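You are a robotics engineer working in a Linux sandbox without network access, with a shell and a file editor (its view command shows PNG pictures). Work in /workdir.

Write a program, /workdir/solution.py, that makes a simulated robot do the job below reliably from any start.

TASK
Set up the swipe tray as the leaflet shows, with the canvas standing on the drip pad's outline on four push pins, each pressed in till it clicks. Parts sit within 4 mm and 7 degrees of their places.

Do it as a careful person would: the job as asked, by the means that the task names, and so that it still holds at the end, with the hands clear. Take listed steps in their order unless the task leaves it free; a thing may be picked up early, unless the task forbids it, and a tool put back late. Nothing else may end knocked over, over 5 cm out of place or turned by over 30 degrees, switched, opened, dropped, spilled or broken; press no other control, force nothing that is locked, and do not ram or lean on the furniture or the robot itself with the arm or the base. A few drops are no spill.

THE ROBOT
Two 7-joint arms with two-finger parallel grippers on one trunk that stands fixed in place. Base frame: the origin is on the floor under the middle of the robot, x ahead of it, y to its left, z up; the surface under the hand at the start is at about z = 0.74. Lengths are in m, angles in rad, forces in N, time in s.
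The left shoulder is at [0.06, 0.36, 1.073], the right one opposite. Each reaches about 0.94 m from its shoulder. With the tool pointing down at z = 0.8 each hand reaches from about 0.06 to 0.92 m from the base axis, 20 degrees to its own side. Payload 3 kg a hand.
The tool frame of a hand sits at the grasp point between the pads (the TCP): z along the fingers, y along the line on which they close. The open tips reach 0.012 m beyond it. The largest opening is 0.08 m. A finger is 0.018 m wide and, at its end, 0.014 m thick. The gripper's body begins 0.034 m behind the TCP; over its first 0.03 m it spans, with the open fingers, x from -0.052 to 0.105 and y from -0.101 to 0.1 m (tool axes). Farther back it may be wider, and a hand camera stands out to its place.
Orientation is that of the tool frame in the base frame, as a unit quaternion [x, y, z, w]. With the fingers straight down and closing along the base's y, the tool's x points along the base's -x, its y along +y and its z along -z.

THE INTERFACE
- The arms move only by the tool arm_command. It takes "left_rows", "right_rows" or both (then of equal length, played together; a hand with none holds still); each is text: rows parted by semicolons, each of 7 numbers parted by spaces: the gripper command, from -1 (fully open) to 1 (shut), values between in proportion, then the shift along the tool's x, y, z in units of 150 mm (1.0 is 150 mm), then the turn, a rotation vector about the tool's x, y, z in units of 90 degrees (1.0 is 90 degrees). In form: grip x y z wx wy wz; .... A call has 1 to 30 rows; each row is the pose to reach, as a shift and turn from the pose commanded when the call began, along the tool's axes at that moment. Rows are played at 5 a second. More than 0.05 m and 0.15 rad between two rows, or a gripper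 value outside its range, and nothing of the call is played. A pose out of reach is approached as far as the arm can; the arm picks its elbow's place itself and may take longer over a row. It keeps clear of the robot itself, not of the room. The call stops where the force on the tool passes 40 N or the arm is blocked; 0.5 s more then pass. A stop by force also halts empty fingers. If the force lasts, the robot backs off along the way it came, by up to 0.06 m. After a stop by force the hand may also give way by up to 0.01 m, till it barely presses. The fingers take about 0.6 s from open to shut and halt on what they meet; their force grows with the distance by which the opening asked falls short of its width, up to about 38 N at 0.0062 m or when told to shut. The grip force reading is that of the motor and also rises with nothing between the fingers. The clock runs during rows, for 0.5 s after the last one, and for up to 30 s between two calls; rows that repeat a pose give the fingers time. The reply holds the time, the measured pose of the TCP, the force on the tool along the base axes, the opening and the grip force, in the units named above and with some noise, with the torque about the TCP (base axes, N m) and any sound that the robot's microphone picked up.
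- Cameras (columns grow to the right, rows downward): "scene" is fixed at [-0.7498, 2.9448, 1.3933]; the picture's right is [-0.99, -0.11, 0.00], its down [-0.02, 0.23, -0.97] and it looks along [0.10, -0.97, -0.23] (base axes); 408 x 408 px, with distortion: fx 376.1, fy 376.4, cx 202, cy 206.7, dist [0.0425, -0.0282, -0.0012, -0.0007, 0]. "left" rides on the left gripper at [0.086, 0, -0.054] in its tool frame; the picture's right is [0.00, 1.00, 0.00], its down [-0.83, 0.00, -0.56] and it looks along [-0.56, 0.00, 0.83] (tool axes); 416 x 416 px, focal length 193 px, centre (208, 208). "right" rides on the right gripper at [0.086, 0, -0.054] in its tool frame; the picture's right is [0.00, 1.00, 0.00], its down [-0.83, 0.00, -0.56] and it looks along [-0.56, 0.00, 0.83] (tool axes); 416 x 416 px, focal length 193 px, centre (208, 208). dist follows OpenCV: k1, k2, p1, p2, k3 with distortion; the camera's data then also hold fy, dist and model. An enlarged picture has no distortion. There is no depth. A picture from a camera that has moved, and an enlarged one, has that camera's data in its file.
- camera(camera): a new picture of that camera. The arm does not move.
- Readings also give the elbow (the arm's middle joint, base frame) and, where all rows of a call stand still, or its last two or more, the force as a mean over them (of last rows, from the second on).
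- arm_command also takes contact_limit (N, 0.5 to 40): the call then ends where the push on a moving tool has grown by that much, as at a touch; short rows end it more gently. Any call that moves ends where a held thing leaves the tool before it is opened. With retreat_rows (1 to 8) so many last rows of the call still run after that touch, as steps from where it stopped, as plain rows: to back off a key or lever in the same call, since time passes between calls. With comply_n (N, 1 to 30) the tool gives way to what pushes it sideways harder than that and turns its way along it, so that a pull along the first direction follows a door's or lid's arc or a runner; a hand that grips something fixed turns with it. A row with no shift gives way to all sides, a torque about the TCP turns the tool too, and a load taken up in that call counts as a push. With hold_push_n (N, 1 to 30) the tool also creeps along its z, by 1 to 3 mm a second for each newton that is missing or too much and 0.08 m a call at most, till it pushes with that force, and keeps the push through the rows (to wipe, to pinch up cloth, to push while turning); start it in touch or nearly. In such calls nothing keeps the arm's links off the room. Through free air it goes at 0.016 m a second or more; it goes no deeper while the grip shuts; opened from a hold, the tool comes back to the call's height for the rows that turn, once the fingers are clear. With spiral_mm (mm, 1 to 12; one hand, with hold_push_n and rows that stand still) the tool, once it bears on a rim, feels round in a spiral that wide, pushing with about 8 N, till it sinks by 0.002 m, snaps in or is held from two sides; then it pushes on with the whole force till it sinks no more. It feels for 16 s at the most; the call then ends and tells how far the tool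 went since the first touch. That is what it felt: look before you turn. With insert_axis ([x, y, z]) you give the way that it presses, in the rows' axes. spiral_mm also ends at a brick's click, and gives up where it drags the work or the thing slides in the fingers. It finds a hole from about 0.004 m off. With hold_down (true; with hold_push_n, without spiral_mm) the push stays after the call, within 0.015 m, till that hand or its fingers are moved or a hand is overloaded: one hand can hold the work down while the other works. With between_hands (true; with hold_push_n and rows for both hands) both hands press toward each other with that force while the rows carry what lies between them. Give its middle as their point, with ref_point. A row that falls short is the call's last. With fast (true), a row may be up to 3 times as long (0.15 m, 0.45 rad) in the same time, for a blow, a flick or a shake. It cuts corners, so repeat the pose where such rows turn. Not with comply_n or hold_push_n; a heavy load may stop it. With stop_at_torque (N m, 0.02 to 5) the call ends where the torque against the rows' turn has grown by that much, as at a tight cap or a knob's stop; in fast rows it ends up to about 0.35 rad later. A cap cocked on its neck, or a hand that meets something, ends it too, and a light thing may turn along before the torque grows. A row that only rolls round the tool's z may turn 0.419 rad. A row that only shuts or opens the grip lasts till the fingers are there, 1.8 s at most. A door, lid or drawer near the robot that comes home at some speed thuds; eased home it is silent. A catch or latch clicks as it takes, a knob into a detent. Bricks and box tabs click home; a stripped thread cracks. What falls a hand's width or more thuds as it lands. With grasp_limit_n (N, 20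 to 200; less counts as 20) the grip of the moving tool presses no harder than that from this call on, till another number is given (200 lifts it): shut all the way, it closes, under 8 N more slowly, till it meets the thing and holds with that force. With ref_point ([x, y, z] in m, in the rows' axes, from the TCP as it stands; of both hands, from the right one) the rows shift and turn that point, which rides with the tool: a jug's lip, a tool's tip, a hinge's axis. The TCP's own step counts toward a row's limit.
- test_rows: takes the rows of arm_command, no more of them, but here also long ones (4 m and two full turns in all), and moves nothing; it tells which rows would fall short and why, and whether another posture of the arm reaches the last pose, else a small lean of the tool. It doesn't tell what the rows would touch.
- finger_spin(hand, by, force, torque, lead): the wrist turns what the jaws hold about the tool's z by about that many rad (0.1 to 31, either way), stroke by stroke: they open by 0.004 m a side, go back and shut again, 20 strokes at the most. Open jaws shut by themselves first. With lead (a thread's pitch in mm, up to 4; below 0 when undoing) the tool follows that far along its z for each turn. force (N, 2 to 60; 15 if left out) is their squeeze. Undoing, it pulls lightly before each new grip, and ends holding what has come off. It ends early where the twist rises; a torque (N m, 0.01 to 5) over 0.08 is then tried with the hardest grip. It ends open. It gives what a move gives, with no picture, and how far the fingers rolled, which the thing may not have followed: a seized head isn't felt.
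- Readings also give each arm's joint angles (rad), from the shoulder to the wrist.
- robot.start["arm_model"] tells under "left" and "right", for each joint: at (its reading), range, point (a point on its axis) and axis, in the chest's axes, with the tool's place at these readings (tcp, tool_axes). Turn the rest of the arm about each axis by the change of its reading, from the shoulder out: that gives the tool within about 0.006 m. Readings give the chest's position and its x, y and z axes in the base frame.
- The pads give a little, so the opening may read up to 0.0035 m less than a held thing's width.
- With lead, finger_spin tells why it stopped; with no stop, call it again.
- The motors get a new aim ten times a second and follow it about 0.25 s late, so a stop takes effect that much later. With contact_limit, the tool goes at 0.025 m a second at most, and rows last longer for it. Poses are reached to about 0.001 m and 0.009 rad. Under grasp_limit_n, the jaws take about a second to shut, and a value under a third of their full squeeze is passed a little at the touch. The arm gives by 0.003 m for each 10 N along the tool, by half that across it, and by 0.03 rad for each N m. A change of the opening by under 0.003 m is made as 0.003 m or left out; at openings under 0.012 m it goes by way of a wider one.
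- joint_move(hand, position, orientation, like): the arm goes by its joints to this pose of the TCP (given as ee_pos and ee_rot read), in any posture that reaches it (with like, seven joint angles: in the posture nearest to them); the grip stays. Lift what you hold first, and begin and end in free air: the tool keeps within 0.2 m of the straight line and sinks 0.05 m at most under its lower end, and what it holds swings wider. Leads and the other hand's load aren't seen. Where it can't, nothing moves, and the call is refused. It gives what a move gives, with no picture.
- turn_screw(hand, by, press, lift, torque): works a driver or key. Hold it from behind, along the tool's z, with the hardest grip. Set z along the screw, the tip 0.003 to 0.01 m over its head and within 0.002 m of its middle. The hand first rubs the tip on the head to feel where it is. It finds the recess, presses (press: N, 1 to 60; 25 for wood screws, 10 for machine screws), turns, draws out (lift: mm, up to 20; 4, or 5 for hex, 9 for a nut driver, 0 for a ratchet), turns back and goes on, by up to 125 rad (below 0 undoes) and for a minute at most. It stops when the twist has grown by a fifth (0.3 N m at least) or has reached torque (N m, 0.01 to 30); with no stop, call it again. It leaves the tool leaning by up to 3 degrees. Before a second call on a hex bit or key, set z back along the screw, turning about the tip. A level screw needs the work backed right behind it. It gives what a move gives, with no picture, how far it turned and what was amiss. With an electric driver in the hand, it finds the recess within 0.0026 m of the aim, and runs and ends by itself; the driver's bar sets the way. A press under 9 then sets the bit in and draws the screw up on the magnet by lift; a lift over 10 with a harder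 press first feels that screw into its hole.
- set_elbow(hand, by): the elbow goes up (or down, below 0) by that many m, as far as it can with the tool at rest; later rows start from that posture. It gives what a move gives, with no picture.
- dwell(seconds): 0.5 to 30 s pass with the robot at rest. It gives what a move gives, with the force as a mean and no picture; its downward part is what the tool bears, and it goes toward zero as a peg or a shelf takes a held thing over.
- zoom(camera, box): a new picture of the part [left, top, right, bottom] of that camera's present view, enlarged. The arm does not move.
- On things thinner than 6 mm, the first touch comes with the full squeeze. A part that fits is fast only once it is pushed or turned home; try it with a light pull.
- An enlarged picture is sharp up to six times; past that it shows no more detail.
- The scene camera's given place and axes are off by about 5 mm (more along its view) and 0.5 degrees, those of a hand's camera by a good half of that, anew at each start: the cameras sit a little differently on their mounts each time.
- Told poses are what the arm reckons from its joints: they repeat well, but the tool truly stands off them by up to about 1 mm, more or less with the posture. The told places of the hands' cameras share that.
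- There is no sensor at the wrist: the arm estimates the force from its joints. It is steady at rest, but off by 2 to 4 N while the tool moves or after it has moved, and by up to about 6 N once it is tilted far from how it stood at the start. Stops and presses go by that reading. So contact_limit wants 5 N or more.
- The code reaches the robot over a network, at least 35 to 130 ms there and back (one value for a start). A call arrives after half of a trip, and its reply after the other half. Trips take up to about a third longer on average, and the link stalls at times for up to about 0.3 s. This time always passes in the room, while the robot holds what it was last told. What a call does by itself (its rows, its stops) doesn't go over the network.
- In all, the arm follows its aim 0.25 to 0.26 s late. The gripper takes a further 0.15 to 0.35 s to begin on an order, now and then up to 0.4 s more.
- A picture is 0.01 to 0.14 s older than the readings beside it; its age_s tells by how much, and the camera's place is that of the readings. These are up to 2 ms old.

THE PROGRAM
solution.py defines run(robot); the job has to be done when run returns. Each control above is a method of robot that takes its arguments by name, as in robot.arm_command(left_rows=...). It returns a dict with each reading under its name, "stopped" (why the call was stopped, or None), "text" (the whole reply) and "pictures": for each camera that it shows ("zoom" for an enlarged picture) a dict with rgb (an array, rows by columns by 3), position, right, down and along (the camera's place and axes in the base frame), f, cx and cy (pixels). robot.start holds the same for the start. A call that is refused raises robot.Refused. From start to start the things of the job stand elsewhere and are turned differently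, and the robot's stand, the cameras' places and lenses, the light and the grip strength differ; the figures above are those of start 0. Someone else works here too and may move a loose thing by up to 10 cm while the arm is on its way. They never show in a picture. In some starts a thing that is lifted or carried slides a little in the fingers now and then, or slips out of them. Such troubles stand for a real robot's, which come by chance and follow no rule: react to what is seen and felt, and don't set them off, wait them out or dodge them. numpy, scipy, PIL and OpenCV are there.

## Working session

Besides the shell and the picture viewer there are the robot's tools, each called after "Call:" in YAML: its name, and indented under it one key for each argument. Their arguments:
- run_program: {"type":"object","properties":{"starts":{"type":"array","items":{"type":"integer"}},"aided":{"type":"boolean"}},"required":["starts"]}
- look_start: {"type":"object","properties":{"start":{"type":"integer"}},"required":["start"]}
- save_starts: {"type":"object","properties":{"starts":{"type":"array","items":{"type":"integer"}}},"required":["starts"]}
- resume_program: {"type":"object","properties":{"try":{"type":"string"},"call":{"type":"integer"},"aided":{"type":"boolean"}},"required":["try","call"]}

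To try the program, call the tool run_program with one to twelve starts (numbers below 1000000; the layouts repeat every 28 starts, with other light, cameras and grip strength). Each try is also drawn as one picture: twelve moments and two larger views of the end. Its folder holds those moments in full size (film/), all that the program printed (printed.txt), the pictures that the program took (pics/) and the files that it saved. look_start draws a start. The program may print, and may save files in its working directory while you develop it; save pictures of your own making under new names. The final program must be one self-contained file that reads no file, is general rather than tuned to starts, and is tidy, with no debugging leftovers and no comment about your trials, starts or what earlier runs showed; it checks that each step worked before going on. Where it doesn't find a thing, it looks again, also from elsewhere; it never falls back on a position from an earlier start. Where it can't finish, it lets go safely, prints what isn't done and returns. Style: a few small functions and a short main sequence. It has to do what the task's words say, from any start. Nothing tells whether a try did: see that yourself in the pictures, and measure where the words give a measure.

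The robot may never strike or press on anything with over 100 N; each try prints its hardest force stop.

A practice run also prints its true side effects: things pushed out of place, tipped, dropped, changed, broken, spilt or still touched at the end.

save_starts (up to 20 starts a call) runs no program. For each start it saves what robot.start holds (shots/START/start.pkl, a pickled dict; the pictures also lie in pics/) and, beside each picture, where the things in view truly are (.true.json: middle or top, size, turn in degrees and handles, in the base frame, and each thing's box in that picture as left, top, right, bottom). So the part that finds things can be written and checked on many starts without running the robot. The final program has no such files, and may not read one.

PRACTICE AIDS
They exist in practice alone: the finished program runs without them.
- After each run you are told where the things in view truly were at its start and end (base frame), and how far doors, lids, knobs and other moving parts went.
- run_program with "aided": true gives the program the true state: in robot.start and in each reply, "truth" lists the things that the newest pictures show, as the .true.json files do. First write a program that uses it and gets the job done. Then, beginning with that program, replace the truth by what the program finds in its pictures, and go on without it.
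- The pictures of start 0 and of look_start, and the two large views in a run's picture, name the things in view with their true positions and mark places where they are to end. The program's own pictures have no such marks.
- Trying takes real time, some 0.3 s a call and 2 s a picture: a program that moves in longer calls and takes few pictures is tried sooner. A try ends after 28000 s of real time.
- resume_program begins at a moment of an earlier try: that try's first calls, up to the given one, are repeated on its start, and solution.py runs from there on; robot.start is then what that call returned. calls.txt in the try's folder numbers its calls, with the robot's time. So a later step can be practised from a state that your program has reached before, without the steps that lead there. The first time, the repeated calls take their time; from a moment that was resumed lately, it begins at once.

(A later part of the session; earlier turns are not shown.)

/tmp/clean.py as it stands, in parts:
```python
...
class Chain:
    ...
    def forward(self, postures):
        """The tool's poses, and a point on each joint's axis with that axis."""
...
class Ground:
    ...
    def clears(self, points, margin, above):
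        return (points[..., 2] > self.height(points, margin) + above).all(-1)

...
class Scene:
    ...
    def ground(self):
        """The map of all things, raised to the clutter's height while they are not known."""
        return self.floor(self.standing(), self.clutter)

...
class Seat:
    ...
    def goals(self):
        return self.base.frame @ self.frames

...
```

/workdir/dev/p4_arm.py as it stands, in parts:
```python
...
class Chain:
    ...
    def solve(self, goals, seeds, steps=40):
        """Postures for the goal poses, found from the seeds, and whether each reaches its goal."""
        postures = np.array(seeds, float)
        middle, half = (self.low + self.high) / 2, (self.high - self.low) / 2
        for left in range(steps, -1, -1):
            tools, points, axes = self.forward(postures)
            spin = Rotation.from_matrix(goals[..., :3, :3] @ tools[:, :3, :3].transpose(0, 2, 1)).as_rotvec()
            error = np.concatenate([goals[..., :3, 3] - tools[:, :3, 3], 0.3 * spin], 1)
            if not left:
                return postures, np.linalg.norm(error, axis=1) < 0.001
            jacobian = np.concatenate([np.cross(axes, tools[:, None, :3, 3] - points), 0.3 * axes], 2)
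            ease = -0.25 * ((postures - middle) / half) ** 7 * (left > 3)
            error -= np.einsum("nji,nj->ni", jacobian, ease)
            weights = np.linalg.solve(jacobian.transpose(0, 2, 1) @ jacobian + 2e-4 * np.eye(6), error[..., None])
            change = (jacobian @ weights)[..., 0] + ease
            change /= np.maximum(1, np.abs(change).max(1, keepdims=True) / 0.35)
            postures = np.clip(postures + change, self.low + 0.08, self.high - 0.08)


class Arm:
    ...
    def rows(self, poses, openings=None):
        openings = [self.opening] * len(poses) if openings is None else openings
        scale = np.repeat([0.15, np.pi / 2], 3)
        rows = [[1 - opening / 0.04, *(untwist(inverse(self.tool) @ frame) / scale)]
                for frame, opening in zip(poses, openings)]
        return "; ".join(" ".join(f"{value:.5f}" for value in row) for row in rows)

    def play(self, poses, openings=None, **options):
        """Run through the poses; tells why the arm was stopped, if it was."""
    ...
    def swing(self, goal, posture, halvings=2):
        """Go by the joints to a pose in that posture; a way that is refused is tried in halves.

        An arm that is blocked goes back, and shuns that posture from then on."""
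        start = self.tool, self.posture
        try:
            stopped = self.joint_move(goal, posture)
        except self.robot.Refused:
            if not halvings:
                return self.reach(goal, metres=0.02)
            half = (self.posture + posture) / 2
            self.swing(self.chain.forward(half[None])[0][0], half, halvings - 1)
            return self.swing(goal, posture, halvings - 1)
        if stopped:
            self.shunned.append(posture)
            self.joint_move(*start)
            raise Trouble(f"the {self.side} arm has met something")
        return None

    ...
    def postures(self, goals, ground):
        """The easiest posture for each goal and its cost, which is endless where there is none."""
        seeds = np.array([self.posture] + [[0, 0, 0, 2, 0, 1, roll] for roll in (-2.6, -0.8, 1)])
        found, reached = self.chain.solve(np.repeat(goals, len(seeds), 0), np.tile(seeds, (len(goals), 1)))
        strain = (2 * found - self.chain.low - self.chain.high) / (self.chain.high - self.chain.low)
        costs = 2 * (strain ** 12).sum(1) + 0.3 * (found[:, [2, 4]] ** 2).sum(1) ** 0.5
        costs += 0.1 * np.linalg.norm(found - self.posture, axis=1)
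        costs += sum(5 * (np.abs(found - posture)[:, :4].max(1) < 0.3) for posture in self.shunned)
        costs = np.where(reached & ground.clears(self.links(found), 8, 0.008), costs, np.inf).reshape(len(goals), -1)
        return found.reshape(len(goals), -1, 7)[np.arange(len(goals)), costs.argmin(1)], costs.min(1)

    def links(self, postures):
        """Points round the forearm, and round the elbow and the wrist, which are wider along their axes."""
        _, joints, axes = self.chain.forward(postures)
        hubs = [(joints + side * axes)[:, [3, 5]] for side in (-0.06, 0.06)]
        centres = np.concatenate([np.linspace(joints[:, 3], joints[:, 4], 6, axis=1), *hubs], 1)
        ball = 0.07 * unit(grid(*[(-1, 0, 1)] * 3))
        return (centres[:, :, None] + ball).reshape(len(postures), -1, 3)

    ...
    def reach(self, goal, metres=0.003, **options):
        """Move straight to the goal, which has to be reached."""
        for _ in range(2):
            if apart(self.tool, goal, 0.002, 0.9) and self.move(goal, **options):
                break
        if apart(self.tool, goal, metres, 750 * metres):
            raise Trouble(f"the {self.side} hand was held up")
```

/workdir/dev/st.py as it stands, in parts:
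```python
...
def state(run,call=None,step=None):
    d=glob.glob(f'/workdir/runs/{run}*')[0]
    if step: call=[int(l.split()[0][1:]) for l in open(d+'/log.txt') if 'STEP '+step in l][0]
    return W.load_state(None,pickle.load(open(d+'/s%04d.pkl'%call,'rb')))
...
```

```bash
cd /workdir; python3 - <<'E'
from dev.st import *
sc=state('039_start154',499); a=sc.right
for j4 in (2.7,2.8,2.85,2.9,2.957,3.03):
    q=np.array([[0,0,0,j4,0,np.pi-j4,0]]); t,p,ax=a.chain.forward(q)
    print(j4,np.linalg.norm(p[0,5]-p[0,1]).round(4))
print(p[0].round(3),t[0,:3,3])
for q in ([1.81, 0.394, -1.15, 2.957, 2.012, 0.361, -1.808],[0.305, 0.105, -0.093, 2.925, 0.187, 0.466, -3.114],[1.51, 0.23, -0.91, 2.92, 2.23, 0.1, -1.59],[1.47, 0.98, -1.07, 2.62, 2.51, 0.68, -1.66],[-0.0, 0.0, -0.1, 2.9, 1.5, 1.6, 1.2],[0.2, 0.1, 0.2, 2.8, 2.0, 1.4, 1.2],[-0.101, -0.499, -0.138, 2.831, 0.255, 1.093, -2.456],[0.41, -0.51, 0.13, 2.94, -0.95, 0.29, 1.4],[0.74, -0.8, -0.4, 2.96, -1.07, 0.56, -1.95]):
    t,p,ax=a.chain.forward(np.array([q])); o=p[0,6]-p[0,1]
    print(q,o.round(3),np.hypot(np.linalg.norm(o[:2])-0.088,max(o[2],0)).round(3), np.linalg.norm(np.r_[o[:2],max(o[2],0)]).round(3))
E
for r in 031_start24 035_start113 035_start121 034_start115 039_start141 039_start163; do echo $r; grep -B2 -A1 REFUSED runs/$r/log.txt | cut -c1-200 | head -14; done
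```

```text
2.7 0.3212
2.8 0.2894
2.85 0.2733
2.9 0.2572
2.957 0.2386
3.03 0.2148
[[ 0.06  -0.36   1.073]
 [ 0.06  -0.36   1.073]
 [ 0.06  -0.36   1.389]
 [ 0.142 -0.36   1.389]
 [ 0.267 -0.36   1.017]
 [ 0.267 -0.36   1.017]
 [ 0.355 -0.36   0.91 ]] [ 0.3552 -0.36    0.8099]
[1.81, 0.394, -1.15, 2.957, 2.012, 0.361, -1.808] [ 0.231  0.044 -0.188] 0.147 0.235
[0.305, 0.105, -0.093, 2.925, 0.187, 0.466, -3.114] [ 0.28   0.053 -0.198] 0.197 0.285
[1.51, 0.23, -0.91, 2.92, 2.23, 0.1, -1.59] [ 0.219  0.038 -0.18 ] 0.134 0.222
[1.47, 0.98, -1.07, 2.62, 2.51, 0.68, -1.66] [ 0.364 -0.007 -0.218] 0.276 0.364
[-0.0, 0.0, -0.1, 2.9, 1.5, 1.6, 1.2] [ 0.277  0.082 -0.121] 0.201 0.289
[0.2, 0.1, 0.2, 2.8, 2.0, 1.4, 1.2] [ 0.287  0.213 -0.137] 0.27 0.358
[-0.101, -0.499, -0.138, 2.831, 0.255, 1.093, -2.456] [ 0.307 -0.054 -0.015] 0.224 0.312
[0.41, -0.51, 0.13, 2.94, -0.95, 0.29, 1.4] [ 0.271  0.207 -0.001] 0.253 0.341
[0.74, -0.8, -0.4, 2.96, -1.07, 0.56, -1.95] [0.285 0.139 0.055] 0.236 0.322
031_start24
c772 survey (75, 600) [528.6 -85.7 749.6 | tilt 0.0 dir 51.5 yaw 0.1] #142
c779 survey (-225, -300) [528.6 -85.7 749.6 | tilt 0.0 dir 51.5 yaw 0.1] #143
c785    REFUSED joint_move it found no way there; nothing moved 
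c787    REFUSED joint_move it found no way there; nothing moved 
c788    REFUSED joint_move it found no way there; nothing moved 
c790    REFUSED joint_move it found no way there; nothing moved 
c792 TROUBLE the left hand was held up reach:772 < swing:640 < swing:2115 < swing:643 < swing:2115 < swing:643 < swing:2115 < travel:719 < go:691 < glance:1141 < zone_views:1264 < seek:1280 < survey:1
--
c844 survey (75, 600) [528.9 -85.7 749.3 | tilt 0.0 dir 59.4 yaw 0.1] #152
c851 survey (-225, -300) [528.9 -85.7 749.3 | tilt 0.0 dir 59.4 yaw 0.1] #153
c857    REFUSED joint_move it found no way there; nothing moved 
c859    REFUSED joint_move it found no way there; nothing moved 
c860    REFUSED joint_move it found no way there; nothing moved 
c862    REFUSED joint_move it found no way there; nothing moved 
035_start113
c389 inspect white pot [293.7 -518.8 762.9 | tilt 0.0 dir 160.1 yaw 37.8] 0.6905 [-0.3, -0.3, 0.1] [] ERR [0.7, 0.2, 0.9] [1.0, 0.5, 0.8] tilt 0/0.0/0.0 #71
c389 plan white pot 0 right 2.677 
c390    REFUSED joint_move it found no way there; nothing moved 
c392    REFUSED joint_move it found no way there; nothing moved 
c394    REFUSED joint_move it found no way there; nothing moved 
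c398 confirm [293.5 -518.7 762.9 | tilt 0.0 dir 160.1 yaw 0.0] 0.6941 [-0.1, 0.0, -0.0] #72
035_start121
c414 over [521.3 104.7 774.7 | tilt 0.0 dir -37.5 yaw 135.1] [522.4 104.0 821.3 | tilt 179.2 dir -22.5 yaw -44.9] 8 
c416 down [0.0, 0.0, 0.0] [0.2, -0.1, 0.9] [-1.3, 0.5, 1.8] 
c419    REFUSED joint_move it found no way there; nothing moved 
c425 inspect copper pot [521.2 104.7 774.8 | tilt 0.2 dir -66.3 yaw 0.1] 0.6929 [-0.1, 0.1, -0.8] [0.69] ERR [-0.8, -0.3, -0.2] [-0.7, -0.4, 0.6] tilt 0/0.2/0.3 #80
--
c538 carry 1 0 [820.5, 794.4, 820.5] 
c538 carry by joints [296.4 -319.9 794.8 | tilt 170.5 dir 1.3 yaw 179.9] [520.5 -135.7 820.5 | tilt 170.2 dir 76.4 yaw -105.0] 
c540    REFUSED joint_move it found no way there; nothing moved 
c541    REFUSED joint_move it found no way there; nothing moved 
c546 board [377.7 12.8 753.0 | tilt 0.0 dir -8.2 yaw 0.1] 0.8302 0.8302 [0.2, -1.5, 0.0] #102
034_start115
c6 leaflet [819.1 -81.6 740.2 | tilt 0.0 dir -12.3 yaw -11.6] 0.8978 #1
c6 leaflet [970.0 487.2 740.2 | tilt 0.0 dir -88.6 yaw 0.1] 0.7598 #2
c11    REFUSED joint_move it found no way there; nothing moved 
c13    REFUSED joint_move it found no way there; nothing moved 
c15    REFUSED joint_move it found no way there; nothing moved 
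c20 cal [1.2, 0.7, 2.0, -3.2, -2.8, 2.1] [376.6 -33.5 752.8 | tilt 0.0 dir -67.2 yaw 0.0] 0.2179 #3
039_start141
c434 carry 0 0 [786.3, 794.7, 820.9] 
c434 carry by joints [293.9 -519.0 786.3 | tilt 170.0 dir 149.7 yaw -29.9] [520.7 64.3 820.9 | tilt 170.0 dir 60.1 yaw -119.8] 
c436    REFUSED joint_move it found no way there; nothing moved 
c440 board [379.0 -83.8 752.7 | tilt 0.0 dir -85.2 yaw 0.3] 0.7549 0.7535 [1.4, 1.9, -0.0] #78
039_start163
c7 leaflet [980.0 598.4 740.2 | tilt 0.0 dir 75.5 yaw -1.9] 0.7703 #2
c15 cal [-0.3, 0.6, 4.7, 0.0, -2.3, -0.4] [377.2 63.7 753.2 | tilt 0.0 dir 97.1 yaw -0.1] 0.115 #3
c21    REFUSED joint_move it found no way there; nothing moved 
c23    REFUSED joint_move it found no way there; nothing moved 
c25    REFUSED joint_move it found no way there; nothing moved 
c29 cal [1.5, -1.9, 3.7, 5.0, 1.0, 1.9] [377.0 65.1 753.3 | tilt 0.0 dir -110.9 yaw -0.2] 0.12 #4
--
c556 inspect navy pot [521.4 34.6 775.3 | tilt 0.6 dir -36.5 yaw -0.0] 0.7059 [-0.1, -0.4, -0.3] [0.71]  #104
c556 STEP put_in umber pot 0 138.7 
c557    REFUSED joint_move it found no way there; nothing moved 
c563 inspect umber pot [571.4 -392.9 760.4 | tilt 80.5 dir -89.6 yaw -81.5] 0.5416 [11.9, -2.3, -2.5] []  #105
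```

```bash
cd /workdir; python3 - <<'E'
from dev.ed import *
rep('p4_arm.py',"""                return postures, np.linalg.norm(error, axis=1) < 0.001
""","""                flipped = (np.abs(postures[:, 4]) > 1.3) & (postures[:, 5] < 0.15)
                return postures, (np.linalg.norm(error, axis=1) < 0.001) & ~flipped
""")
rep('p4_arm.py','''found from the seeds, and whether each reaches its goal."""''','''found from the seeds, and whether each gets there with the wrist unflipped."""''')
rep('p4_arm.py',"""            if not halvings:
                return self.reach(goal, metres=0.02)
""","""            if not halvings:
                self.play(self.chain.forward(np.linspace(self.posture, posture, 24))[0], contact_limit=15)
                return self.reach(goal, metres=0.02, contact_limit=15)
""")
rep('p4_arm.py','''a way that is refused is tried in halves.''','''a way that is refused is tried in halves, then in rows.''')
rep('p4_arm.py',"""        costs = np.where(reached & ground.clears(self.links(found), 8, 0.008), costs, np.inf).reshape(len(goals), -1)
        return found.reshape(len(goals), -1, 7)[np.arange(len(goals)), costs.argmin(1)], costs.min(1)
""","""        costs = np.where(reached & ground.clears(self.links(found), 8, 0.008), costs, np.inf).reshape(len(goals), -1)
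        best = found.reshape(len(goals), -1, 7)[np.arange(len(goals)), costs.argmin(1)]
        return best, costs.min(1) + self.cramp(goals)

    def cramp(self, goals):
        \"\"\"The cost of goals from which the wrist can rise only close by the shoulder.\"\"\"
        wrists = goals[:, :3, 3] - 0.207 * goals[:, :3, 2] - self.chain.points[1]
        gaps = np.linalg.norm(np.maximum(wrists, [-np.inf, -np.inf, 0]), axis=1)
        return (np.maximum(0.34 - gaps, 0) / 0.035) ** 2
""")
E
cat dev/p5_things.py
```

```text
# ---------------------------------------------------------------- the things of the job
# The board's frame has its origin in the middle of the pad's outline, with the wells toward +x.

TABLE, BOARD_TOP, TRAY_FLOOR = -12.8, -3.8, -0.8
TABLE_CORNER = (-150, -745, TABLE)
PAINTS = {"white": (190, 190, 190), "copper": (148, 82, 42), "teal": (18, 85, 108),
          "navy": (21, 30, 58), "umber": (56, 38, 24), "yellow": (190, 167, 10)}
WELLS = {colour: (143.5, 150 - 60 * k) for k, colour in enumerate(PAINTS)}
SLOT, TUBE = (0, 158), (0, -158)
CARD_HOLDER, STYLUS_HOLDER = (190, -265), (188, -361)
SOCKETS = [(168, y) for y in (234, 281, 328, 375)]
HOLES = [(x, y) for x in (-86.5, 86.5) for y in (-61, 61)]

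OUTLINE = (rectangle((-81.1, 81.1), (-107.1, 107.1), 0), line_of(dark), 0.0022)
PAD = Model([Block((-90, 90), (-130, 130), (-1, 0))], marks=[OUTLINE])
BOARD = Model(
    [Block((-107, 223), (-410, 410), (TABLE, BOARD_TOP)), Block((-97, 183), (-190, 190), (BOARD_TOP, TRAY_FLOOR)),
     Block((-92, 92), (-130, 130), (TRAY_FLOOR, 0)),
     *[Block((x - 2, x + 2), (-190, 190), (0, 12)) for x in (-95, 181)],
     *[Block((-97, 183), (y - 2, y + 2), (0, 12)) for y in (-188, 188)],
     Block((-40, 40), (152.5, 163.5), (0, 22)), Lathe((0, 10), (45, 10), at=TUBE),
     Block((181, 197), (-292, -238), (BOARD_TOP, 12)), Lathe((BOARD_TOP, 10), (41, 10), at=STYLUS_HOLDER),
     *[Lathe((0, 21.5), (14, 21.5), (14, 24.3), (0, 24.3), at=well) for well in WELLS.values()],
     *[Lathe((BOARD_TOP, 12.7), (9, 12.7), at=socket) for socket in SOCKETS]],
    marks=[OUTLINE,
           (polyline(mm((-88, 130, 0), (92.5, 130, 0), (92.5, -130, 0), (-88, -130, 0))), edge_of(bluish), 0),
           (rectangle((-107, 223), (-410, 410), BOARD_TOP, 0.016), edge_of(wooden), 0),
           (joined(*[ring(0.0229, 0.013, 16, mm(*well)) for well in WELLS.values()]), line_of(bright), 0.002)])
HOLE = Model([Block((-5, 5), (-5, 5), (-1, 0))], marks=[(ring(0.005, 0, 32), line_of(dark), 0.001)])
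LEAFLET = Model([Ridge((-152, 42), (-212, 212), (0, 266))], marks=[
    (polygon(mm((-147, -210, 0), (-147, 210, 0), (0, 210, 265), (0, -210, 265)), 0.016), edge_of(bright), 0)])


class Part(Model):
    """A model of something to be handled.

    It rests on a level floor at its tilts, the handiest first, or stands at its perches on the board, and it is
    to end on one of its seats. Its loose grasps only serve to get it out of a tight place. A sighting that
    scores above sure is taken without looking further."""

    def __init__(self, *looks, tint, tilts, grasps, loose=(), perches=(), seats=(), round=True, squeeze=200, sure=0.55):
        super().__init__(*looks)
        self.tint, self.tilts, self.round, self.squeeze = tint, tilts, round, squeeze
        self.perches, self.seats, self.sure = perches, seats, sure
        self.attitudes = np.concatenate([self.resting(tilt, 20 if self.radius < 0.04 else 10) for tilt in tilts])
        self.spins = np.array(turned(np.eye(4), range(0, 360, 15) if round else [0]))
        self.grasps, self.widths, self.efforts = map(np.array, zip(*[self.centred(*grasp) for grasp in [*grasps, *loose]]))
        self.firm = np.arange(len(self.grasps)) < len(grasps)

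    def resting(self, tilt, step):
        """The part's frames at rest on the origin with that tilt, in every direction."""
        axes = turn(Y, tilt)
        frame = pose(-np.min(self.skin @ axes[2]) * Z, axes)
        return np.array(turned(frame, [0] if self.round and tilt % 180 == 0 else range(0, 360, step)))

    def pitched(self, degrees):
        """The easiest firm grasps that lie at this angle to the part's axis, and their width."""
        chosen = self.firm & (np.abs(self.grasps[:, 2, 2] + np.cos(np.radians(degrees))) < 0.001)
        chosen &= self.efforts == self.efforts[chosen].min()
        return self.grasps[chosen], self.widths[chosen].max()

    def centred(self, tool, effort):
        """A grasp set midway on what lies between its pads, with the width of that."""
        x, y, z = apply(inverse(tool), self.skin).T
        y = y[(np.abs(x) < 0.009) & (np.abs(y) < 0.04) & (z > -0.008) & (z < 0.011)]
        return tool @ pose((y.min() + y.max()) / 2 * Y), np.ptp(y), effort


class Thing:
    """Something on the table, by its model and its frame."""

    def __init__(self, name, model, frame):
        self.name, self.model, self.frame = name, model, frame

    @property
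    def place(self):
        return self.frame[:3, 3]

    @property
    def tilt(self):
        return angle(self.frame[:3, 2], Z)


def grasps_at(points, pitches, backs, rolls=(0,), yaw=0, effort=0):
    """Tool poses on points of a part with their effort: pitched, rolled, and drawn back by some mm."""
    return [(pose(mm(*point), turn(Z, yaw) @ turn(Y, pitch) @ DOWN @ turn(Z, roll)) @ pose(mm(0, 0, -back)),
             effort + (back / 12) ** 2 + (back / 11) ** 6)
            for point, pitch, back, roll in itertools.product(points, pitches, backs, rolls)]


def along_z(*heights):
    return [(0, 0, height) for height in heights]


def spares_point(tool):
    """Whether the pads of a hand that grips a pin stay off its point."""
    x, y, z = apply(inverse(tool), mm(0, 0, -21.5))
    return abs(x) > 0.012 or abs(y) < 0.011 or z > 0.014


SIDEWAYS = (-120, -105, -90, -75, -60, 60, 75, 90, 105, 120)
PIN_HEAD = ((-11.5, 12.35), (-9.65, 12.35), (-6, 6), (3.5, 6), (7.4, 11.05), (10.35, 11.05), (11.5, 0.2))
PIN = Part([Lathe(*PIN_HEAD), Lathe((-21.5, 0.1), (-18, 1.1), (-11, 1.1))], edge_of(green), tint=green,
           tilts=(43.5, 94, 180), perches=[pose(mm(*socket, 20.5)) for socket in SOCKETS],
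           grasps=grasps_at(along_z(8.9), (0, -5, 5, *range(10, 131, 10), *range(-130, 0, 10)), (0, 6.5))
           + grasps_at(along_z(-10.5), range(90, 271, 10), (4, 7.5), effort=0.5),
           loose=[grasp for grasp in grasps_at(along_z(0, -8, 8), SIDEWAYS, (7, 10.3, 14.2, 16.7), range(-75, 91, 15))
                  if spares_point(grasp[0])])
CARD = Part([Rounded((-2, 2), (-32.5, 32.5), (22.5, 34.7), radius=2), Block((-0.6, 0.6), (-35, 35), (-38, 21))],
            edge_of(red), tint=red, tilts=(88,), round=False, seats=turned(pose(mm(*SLOT, 38)), (-90, 90)),
            perches=[pose(mm(*CARD_HOLDER, BOARD_TOP + 38) + mm(0, along, 0)) for along in sorted(range(-66, 67, 6), key=abs)],
            grasps=grasps_at(along_z(29), (0, *range(-45, 46, 10)), (0,), (0, 180), yaw=90)
            + grasps_at([(0, -20, 29), (0, 20, 29)], (0, *range(-45, 46, 10)), (0,), (0, 180), yaw=90, effort=2)
            + grasps_at(along_z(29), (*range(30, 131, 10), *range(-130, -29, 10)), (5, 8.5, 10, 11, 12.5), (0, 180),
                        effort=5))
STYLUS_END = np.array([(49, 4.35), (54.3, 1.3), (57, 1.3), (58.2, 3), (61, 4), (64, 2.6), (65, 0.2)])
STYLUS = Part([Lathe(*STYLUS_END[::-1] * [-1, 1], *STYLUS_END)],
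              edge_of(purple), tint=purple, tilts=(90,), perches=[pose(mm(*STYLUS_HOLDER, 61.2))],
              seats=[pose(mm(*TUBE, 65), axes) for axes in (np.eye(3), DOWN)],
              grasps=grasps_at(along_z(35, 15), range(-90, 91, 10), (0, 9.5))
              + grasps_at(along_z(-35, -15), range(90, 271, 10), (0, 9.5), effort=0.1),
              loose=grasps_at(along_z(40, 20, 0, -20, -40), SIDEWAYS, (5, 9.5, 10.8)))


def pot_model(paint, well):
    tint = painted(np.float32(paint))

    def cue(inner, middle, outer):
        return np.maximum(0.6 * (tint(inner) - tint(outer)), any_edge(inner, middle, outer))

    return Part([Lathe((-22.5, 17.7), (18, 23.2), (18.1, 25), (22.4, 25), (22.5, 22.2))], cue,
                tint=tint, tilts=(0, 80, 180), squeeze=20, sure=0.78,
                seats=[pose(mm(*well, TRAY_FLOOR + 22.5))], grasps=grasps_at(along_z(20), range(0, 360, 10), (0, 5)),
                loose=grasps_at(along_z(0), range(0, 360, 20), (5, 11, 16)) + grasps_at(along_z(20, -15), SIDEWAYS, (11, 16))
                + grasps_at(along_z(0), (-100, -90, -80, 80, 90, 100), (5, 13, 20), (90,)))


POTS = {f"{colour} pot": pot_model(paint, WELLS[colour]) for colour, paint in PAINTS.items()}
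TRAY_PARTS = {**POTS, "card": CARD, "stylus": STYLUS}


@functools.cache
def canvas_model(pinned):
    """The canvas with pins in these holes. Its z axis points out of its back, its x axis along its length."""
    pins = [Lathe(*np.add(PIN_HEAD, (20, 0)), at=hole) for hole in pinned]
    solids = [Block((-101.5, 101.5), (-76, 76), (-8.5, 8.5)), *pins]
    walls = [*[Block((-101.5, 101.5), ys, (-8.5, 8.5)) for ys in ((-76, -50), (50, 76))],
             *[Block(xs, (-76, 76), (-8.5, 8.5)) for xs in ((-101.5, -75.5), (75.5, 101.5))],
             Block((-101.5, 101.5), (-76, 76), (-8.5, -6.5)), *pins]
    marks = [(rectangle((-96.5, 96.5), (-71, 71), 8.5), edge_of(wooden), 0),
             (rectangle((-75.5, 75.5), (-50, 50), 8.5, 0.004), edge_of(bluish), 0),
             *[(ring(0.005, 0.0085, 12, mm(*hole)), line_of(dark), 0.001) for hole in HOLES if hole not in pinned]]
    grasps = grasps_at(grid((-88.5, 88.5), (0, -20, 20), (0,)), (0,), (8,), (0, 180), yaw=90, effort=0.3)
    grasps += grasps_at(grid((0, -40, 40), (-63, 63), (0,)), (0,), (8,), (0, 180))
    part = Part(solids, any_edge, marks, walls, tint=lambda rgb: 1 - np.abs(wooden(rgb)), round=False, grasps=grasps,
                tilts=(0, 180) if len(pinned) == len(HOLES) else (0,), sure=0.35)
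    part.widths += 0.004
    return part


def fingertips():
    """The edges of the two open finger pads that the hand's own camera sees."""
    edges = [((8.8, 41.5, 10.25), (8.8, 47.5, 10.25), Z), ((8.8, 49.4, -3), (8.8, 49.4, 8), Y),
             ((-8.8, 41.5, -4.8), (-8.8, 46.5, -4.8), -Z), ((-8.8, 40.1, -3.5), (-8.8, 40.1, 0.5), -Y)]
    lines = [(np.linspace(mm(*start), mm(*end), 6) * mirror, np.tile(np.cross(out * mirror, X), (6, 1)))
             for start, end, out in edges for mirror in ([1, 1, 1], [1, -1, 1])]
    return Model([Block((-9, 9), (-50, 50), (-5, 10))], marks=[(joined(*lines), edge_of(dark), 0)])


FINGERTIPS = fingertips()


def solve_mount(pad, views, tool, fingers):
    """The true place of a camera on its mount, the pad's frame and the misfit, from views of the pad and the fingers."""
    mount = np.eye(4)
    for reach in mm(12, 8, 5, 3, 2, 1.5):
        found = []
        for view in views + [fingers]:
            view.frame = view.told @ mount
            if view is fingers:
                points, normals, offsets, weights = observe(FINGERTIPS, tool, view, min(reach, 0.008))
                moves, weights = np.zeros((len(points), 6)), 400 * weights
            else:
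                points, normals, offsets, weights = observe(PAD, pad, view, reach)
                moves = levers(points, normals, pad)
            turns = levers(points, normals, view.frame) @ np.kron(np.eye(2), view.frame[:3, :3])
            found.append((np.c_[-turns, moves], offsets, weights))
        rows, offsets, weights = joined(*found)
        change = robust_solve(rows, offsets, weights, max(reach, 0.003), np.r_[FREE, LEVEL])
        mount, pad = mount @ twist(change[:6]), nudged(pad, change[6:])
    return mount, pad, np.sqrt(np.average((offsets - rows @ change) ** 2, weights=weights + 1e-9))
```

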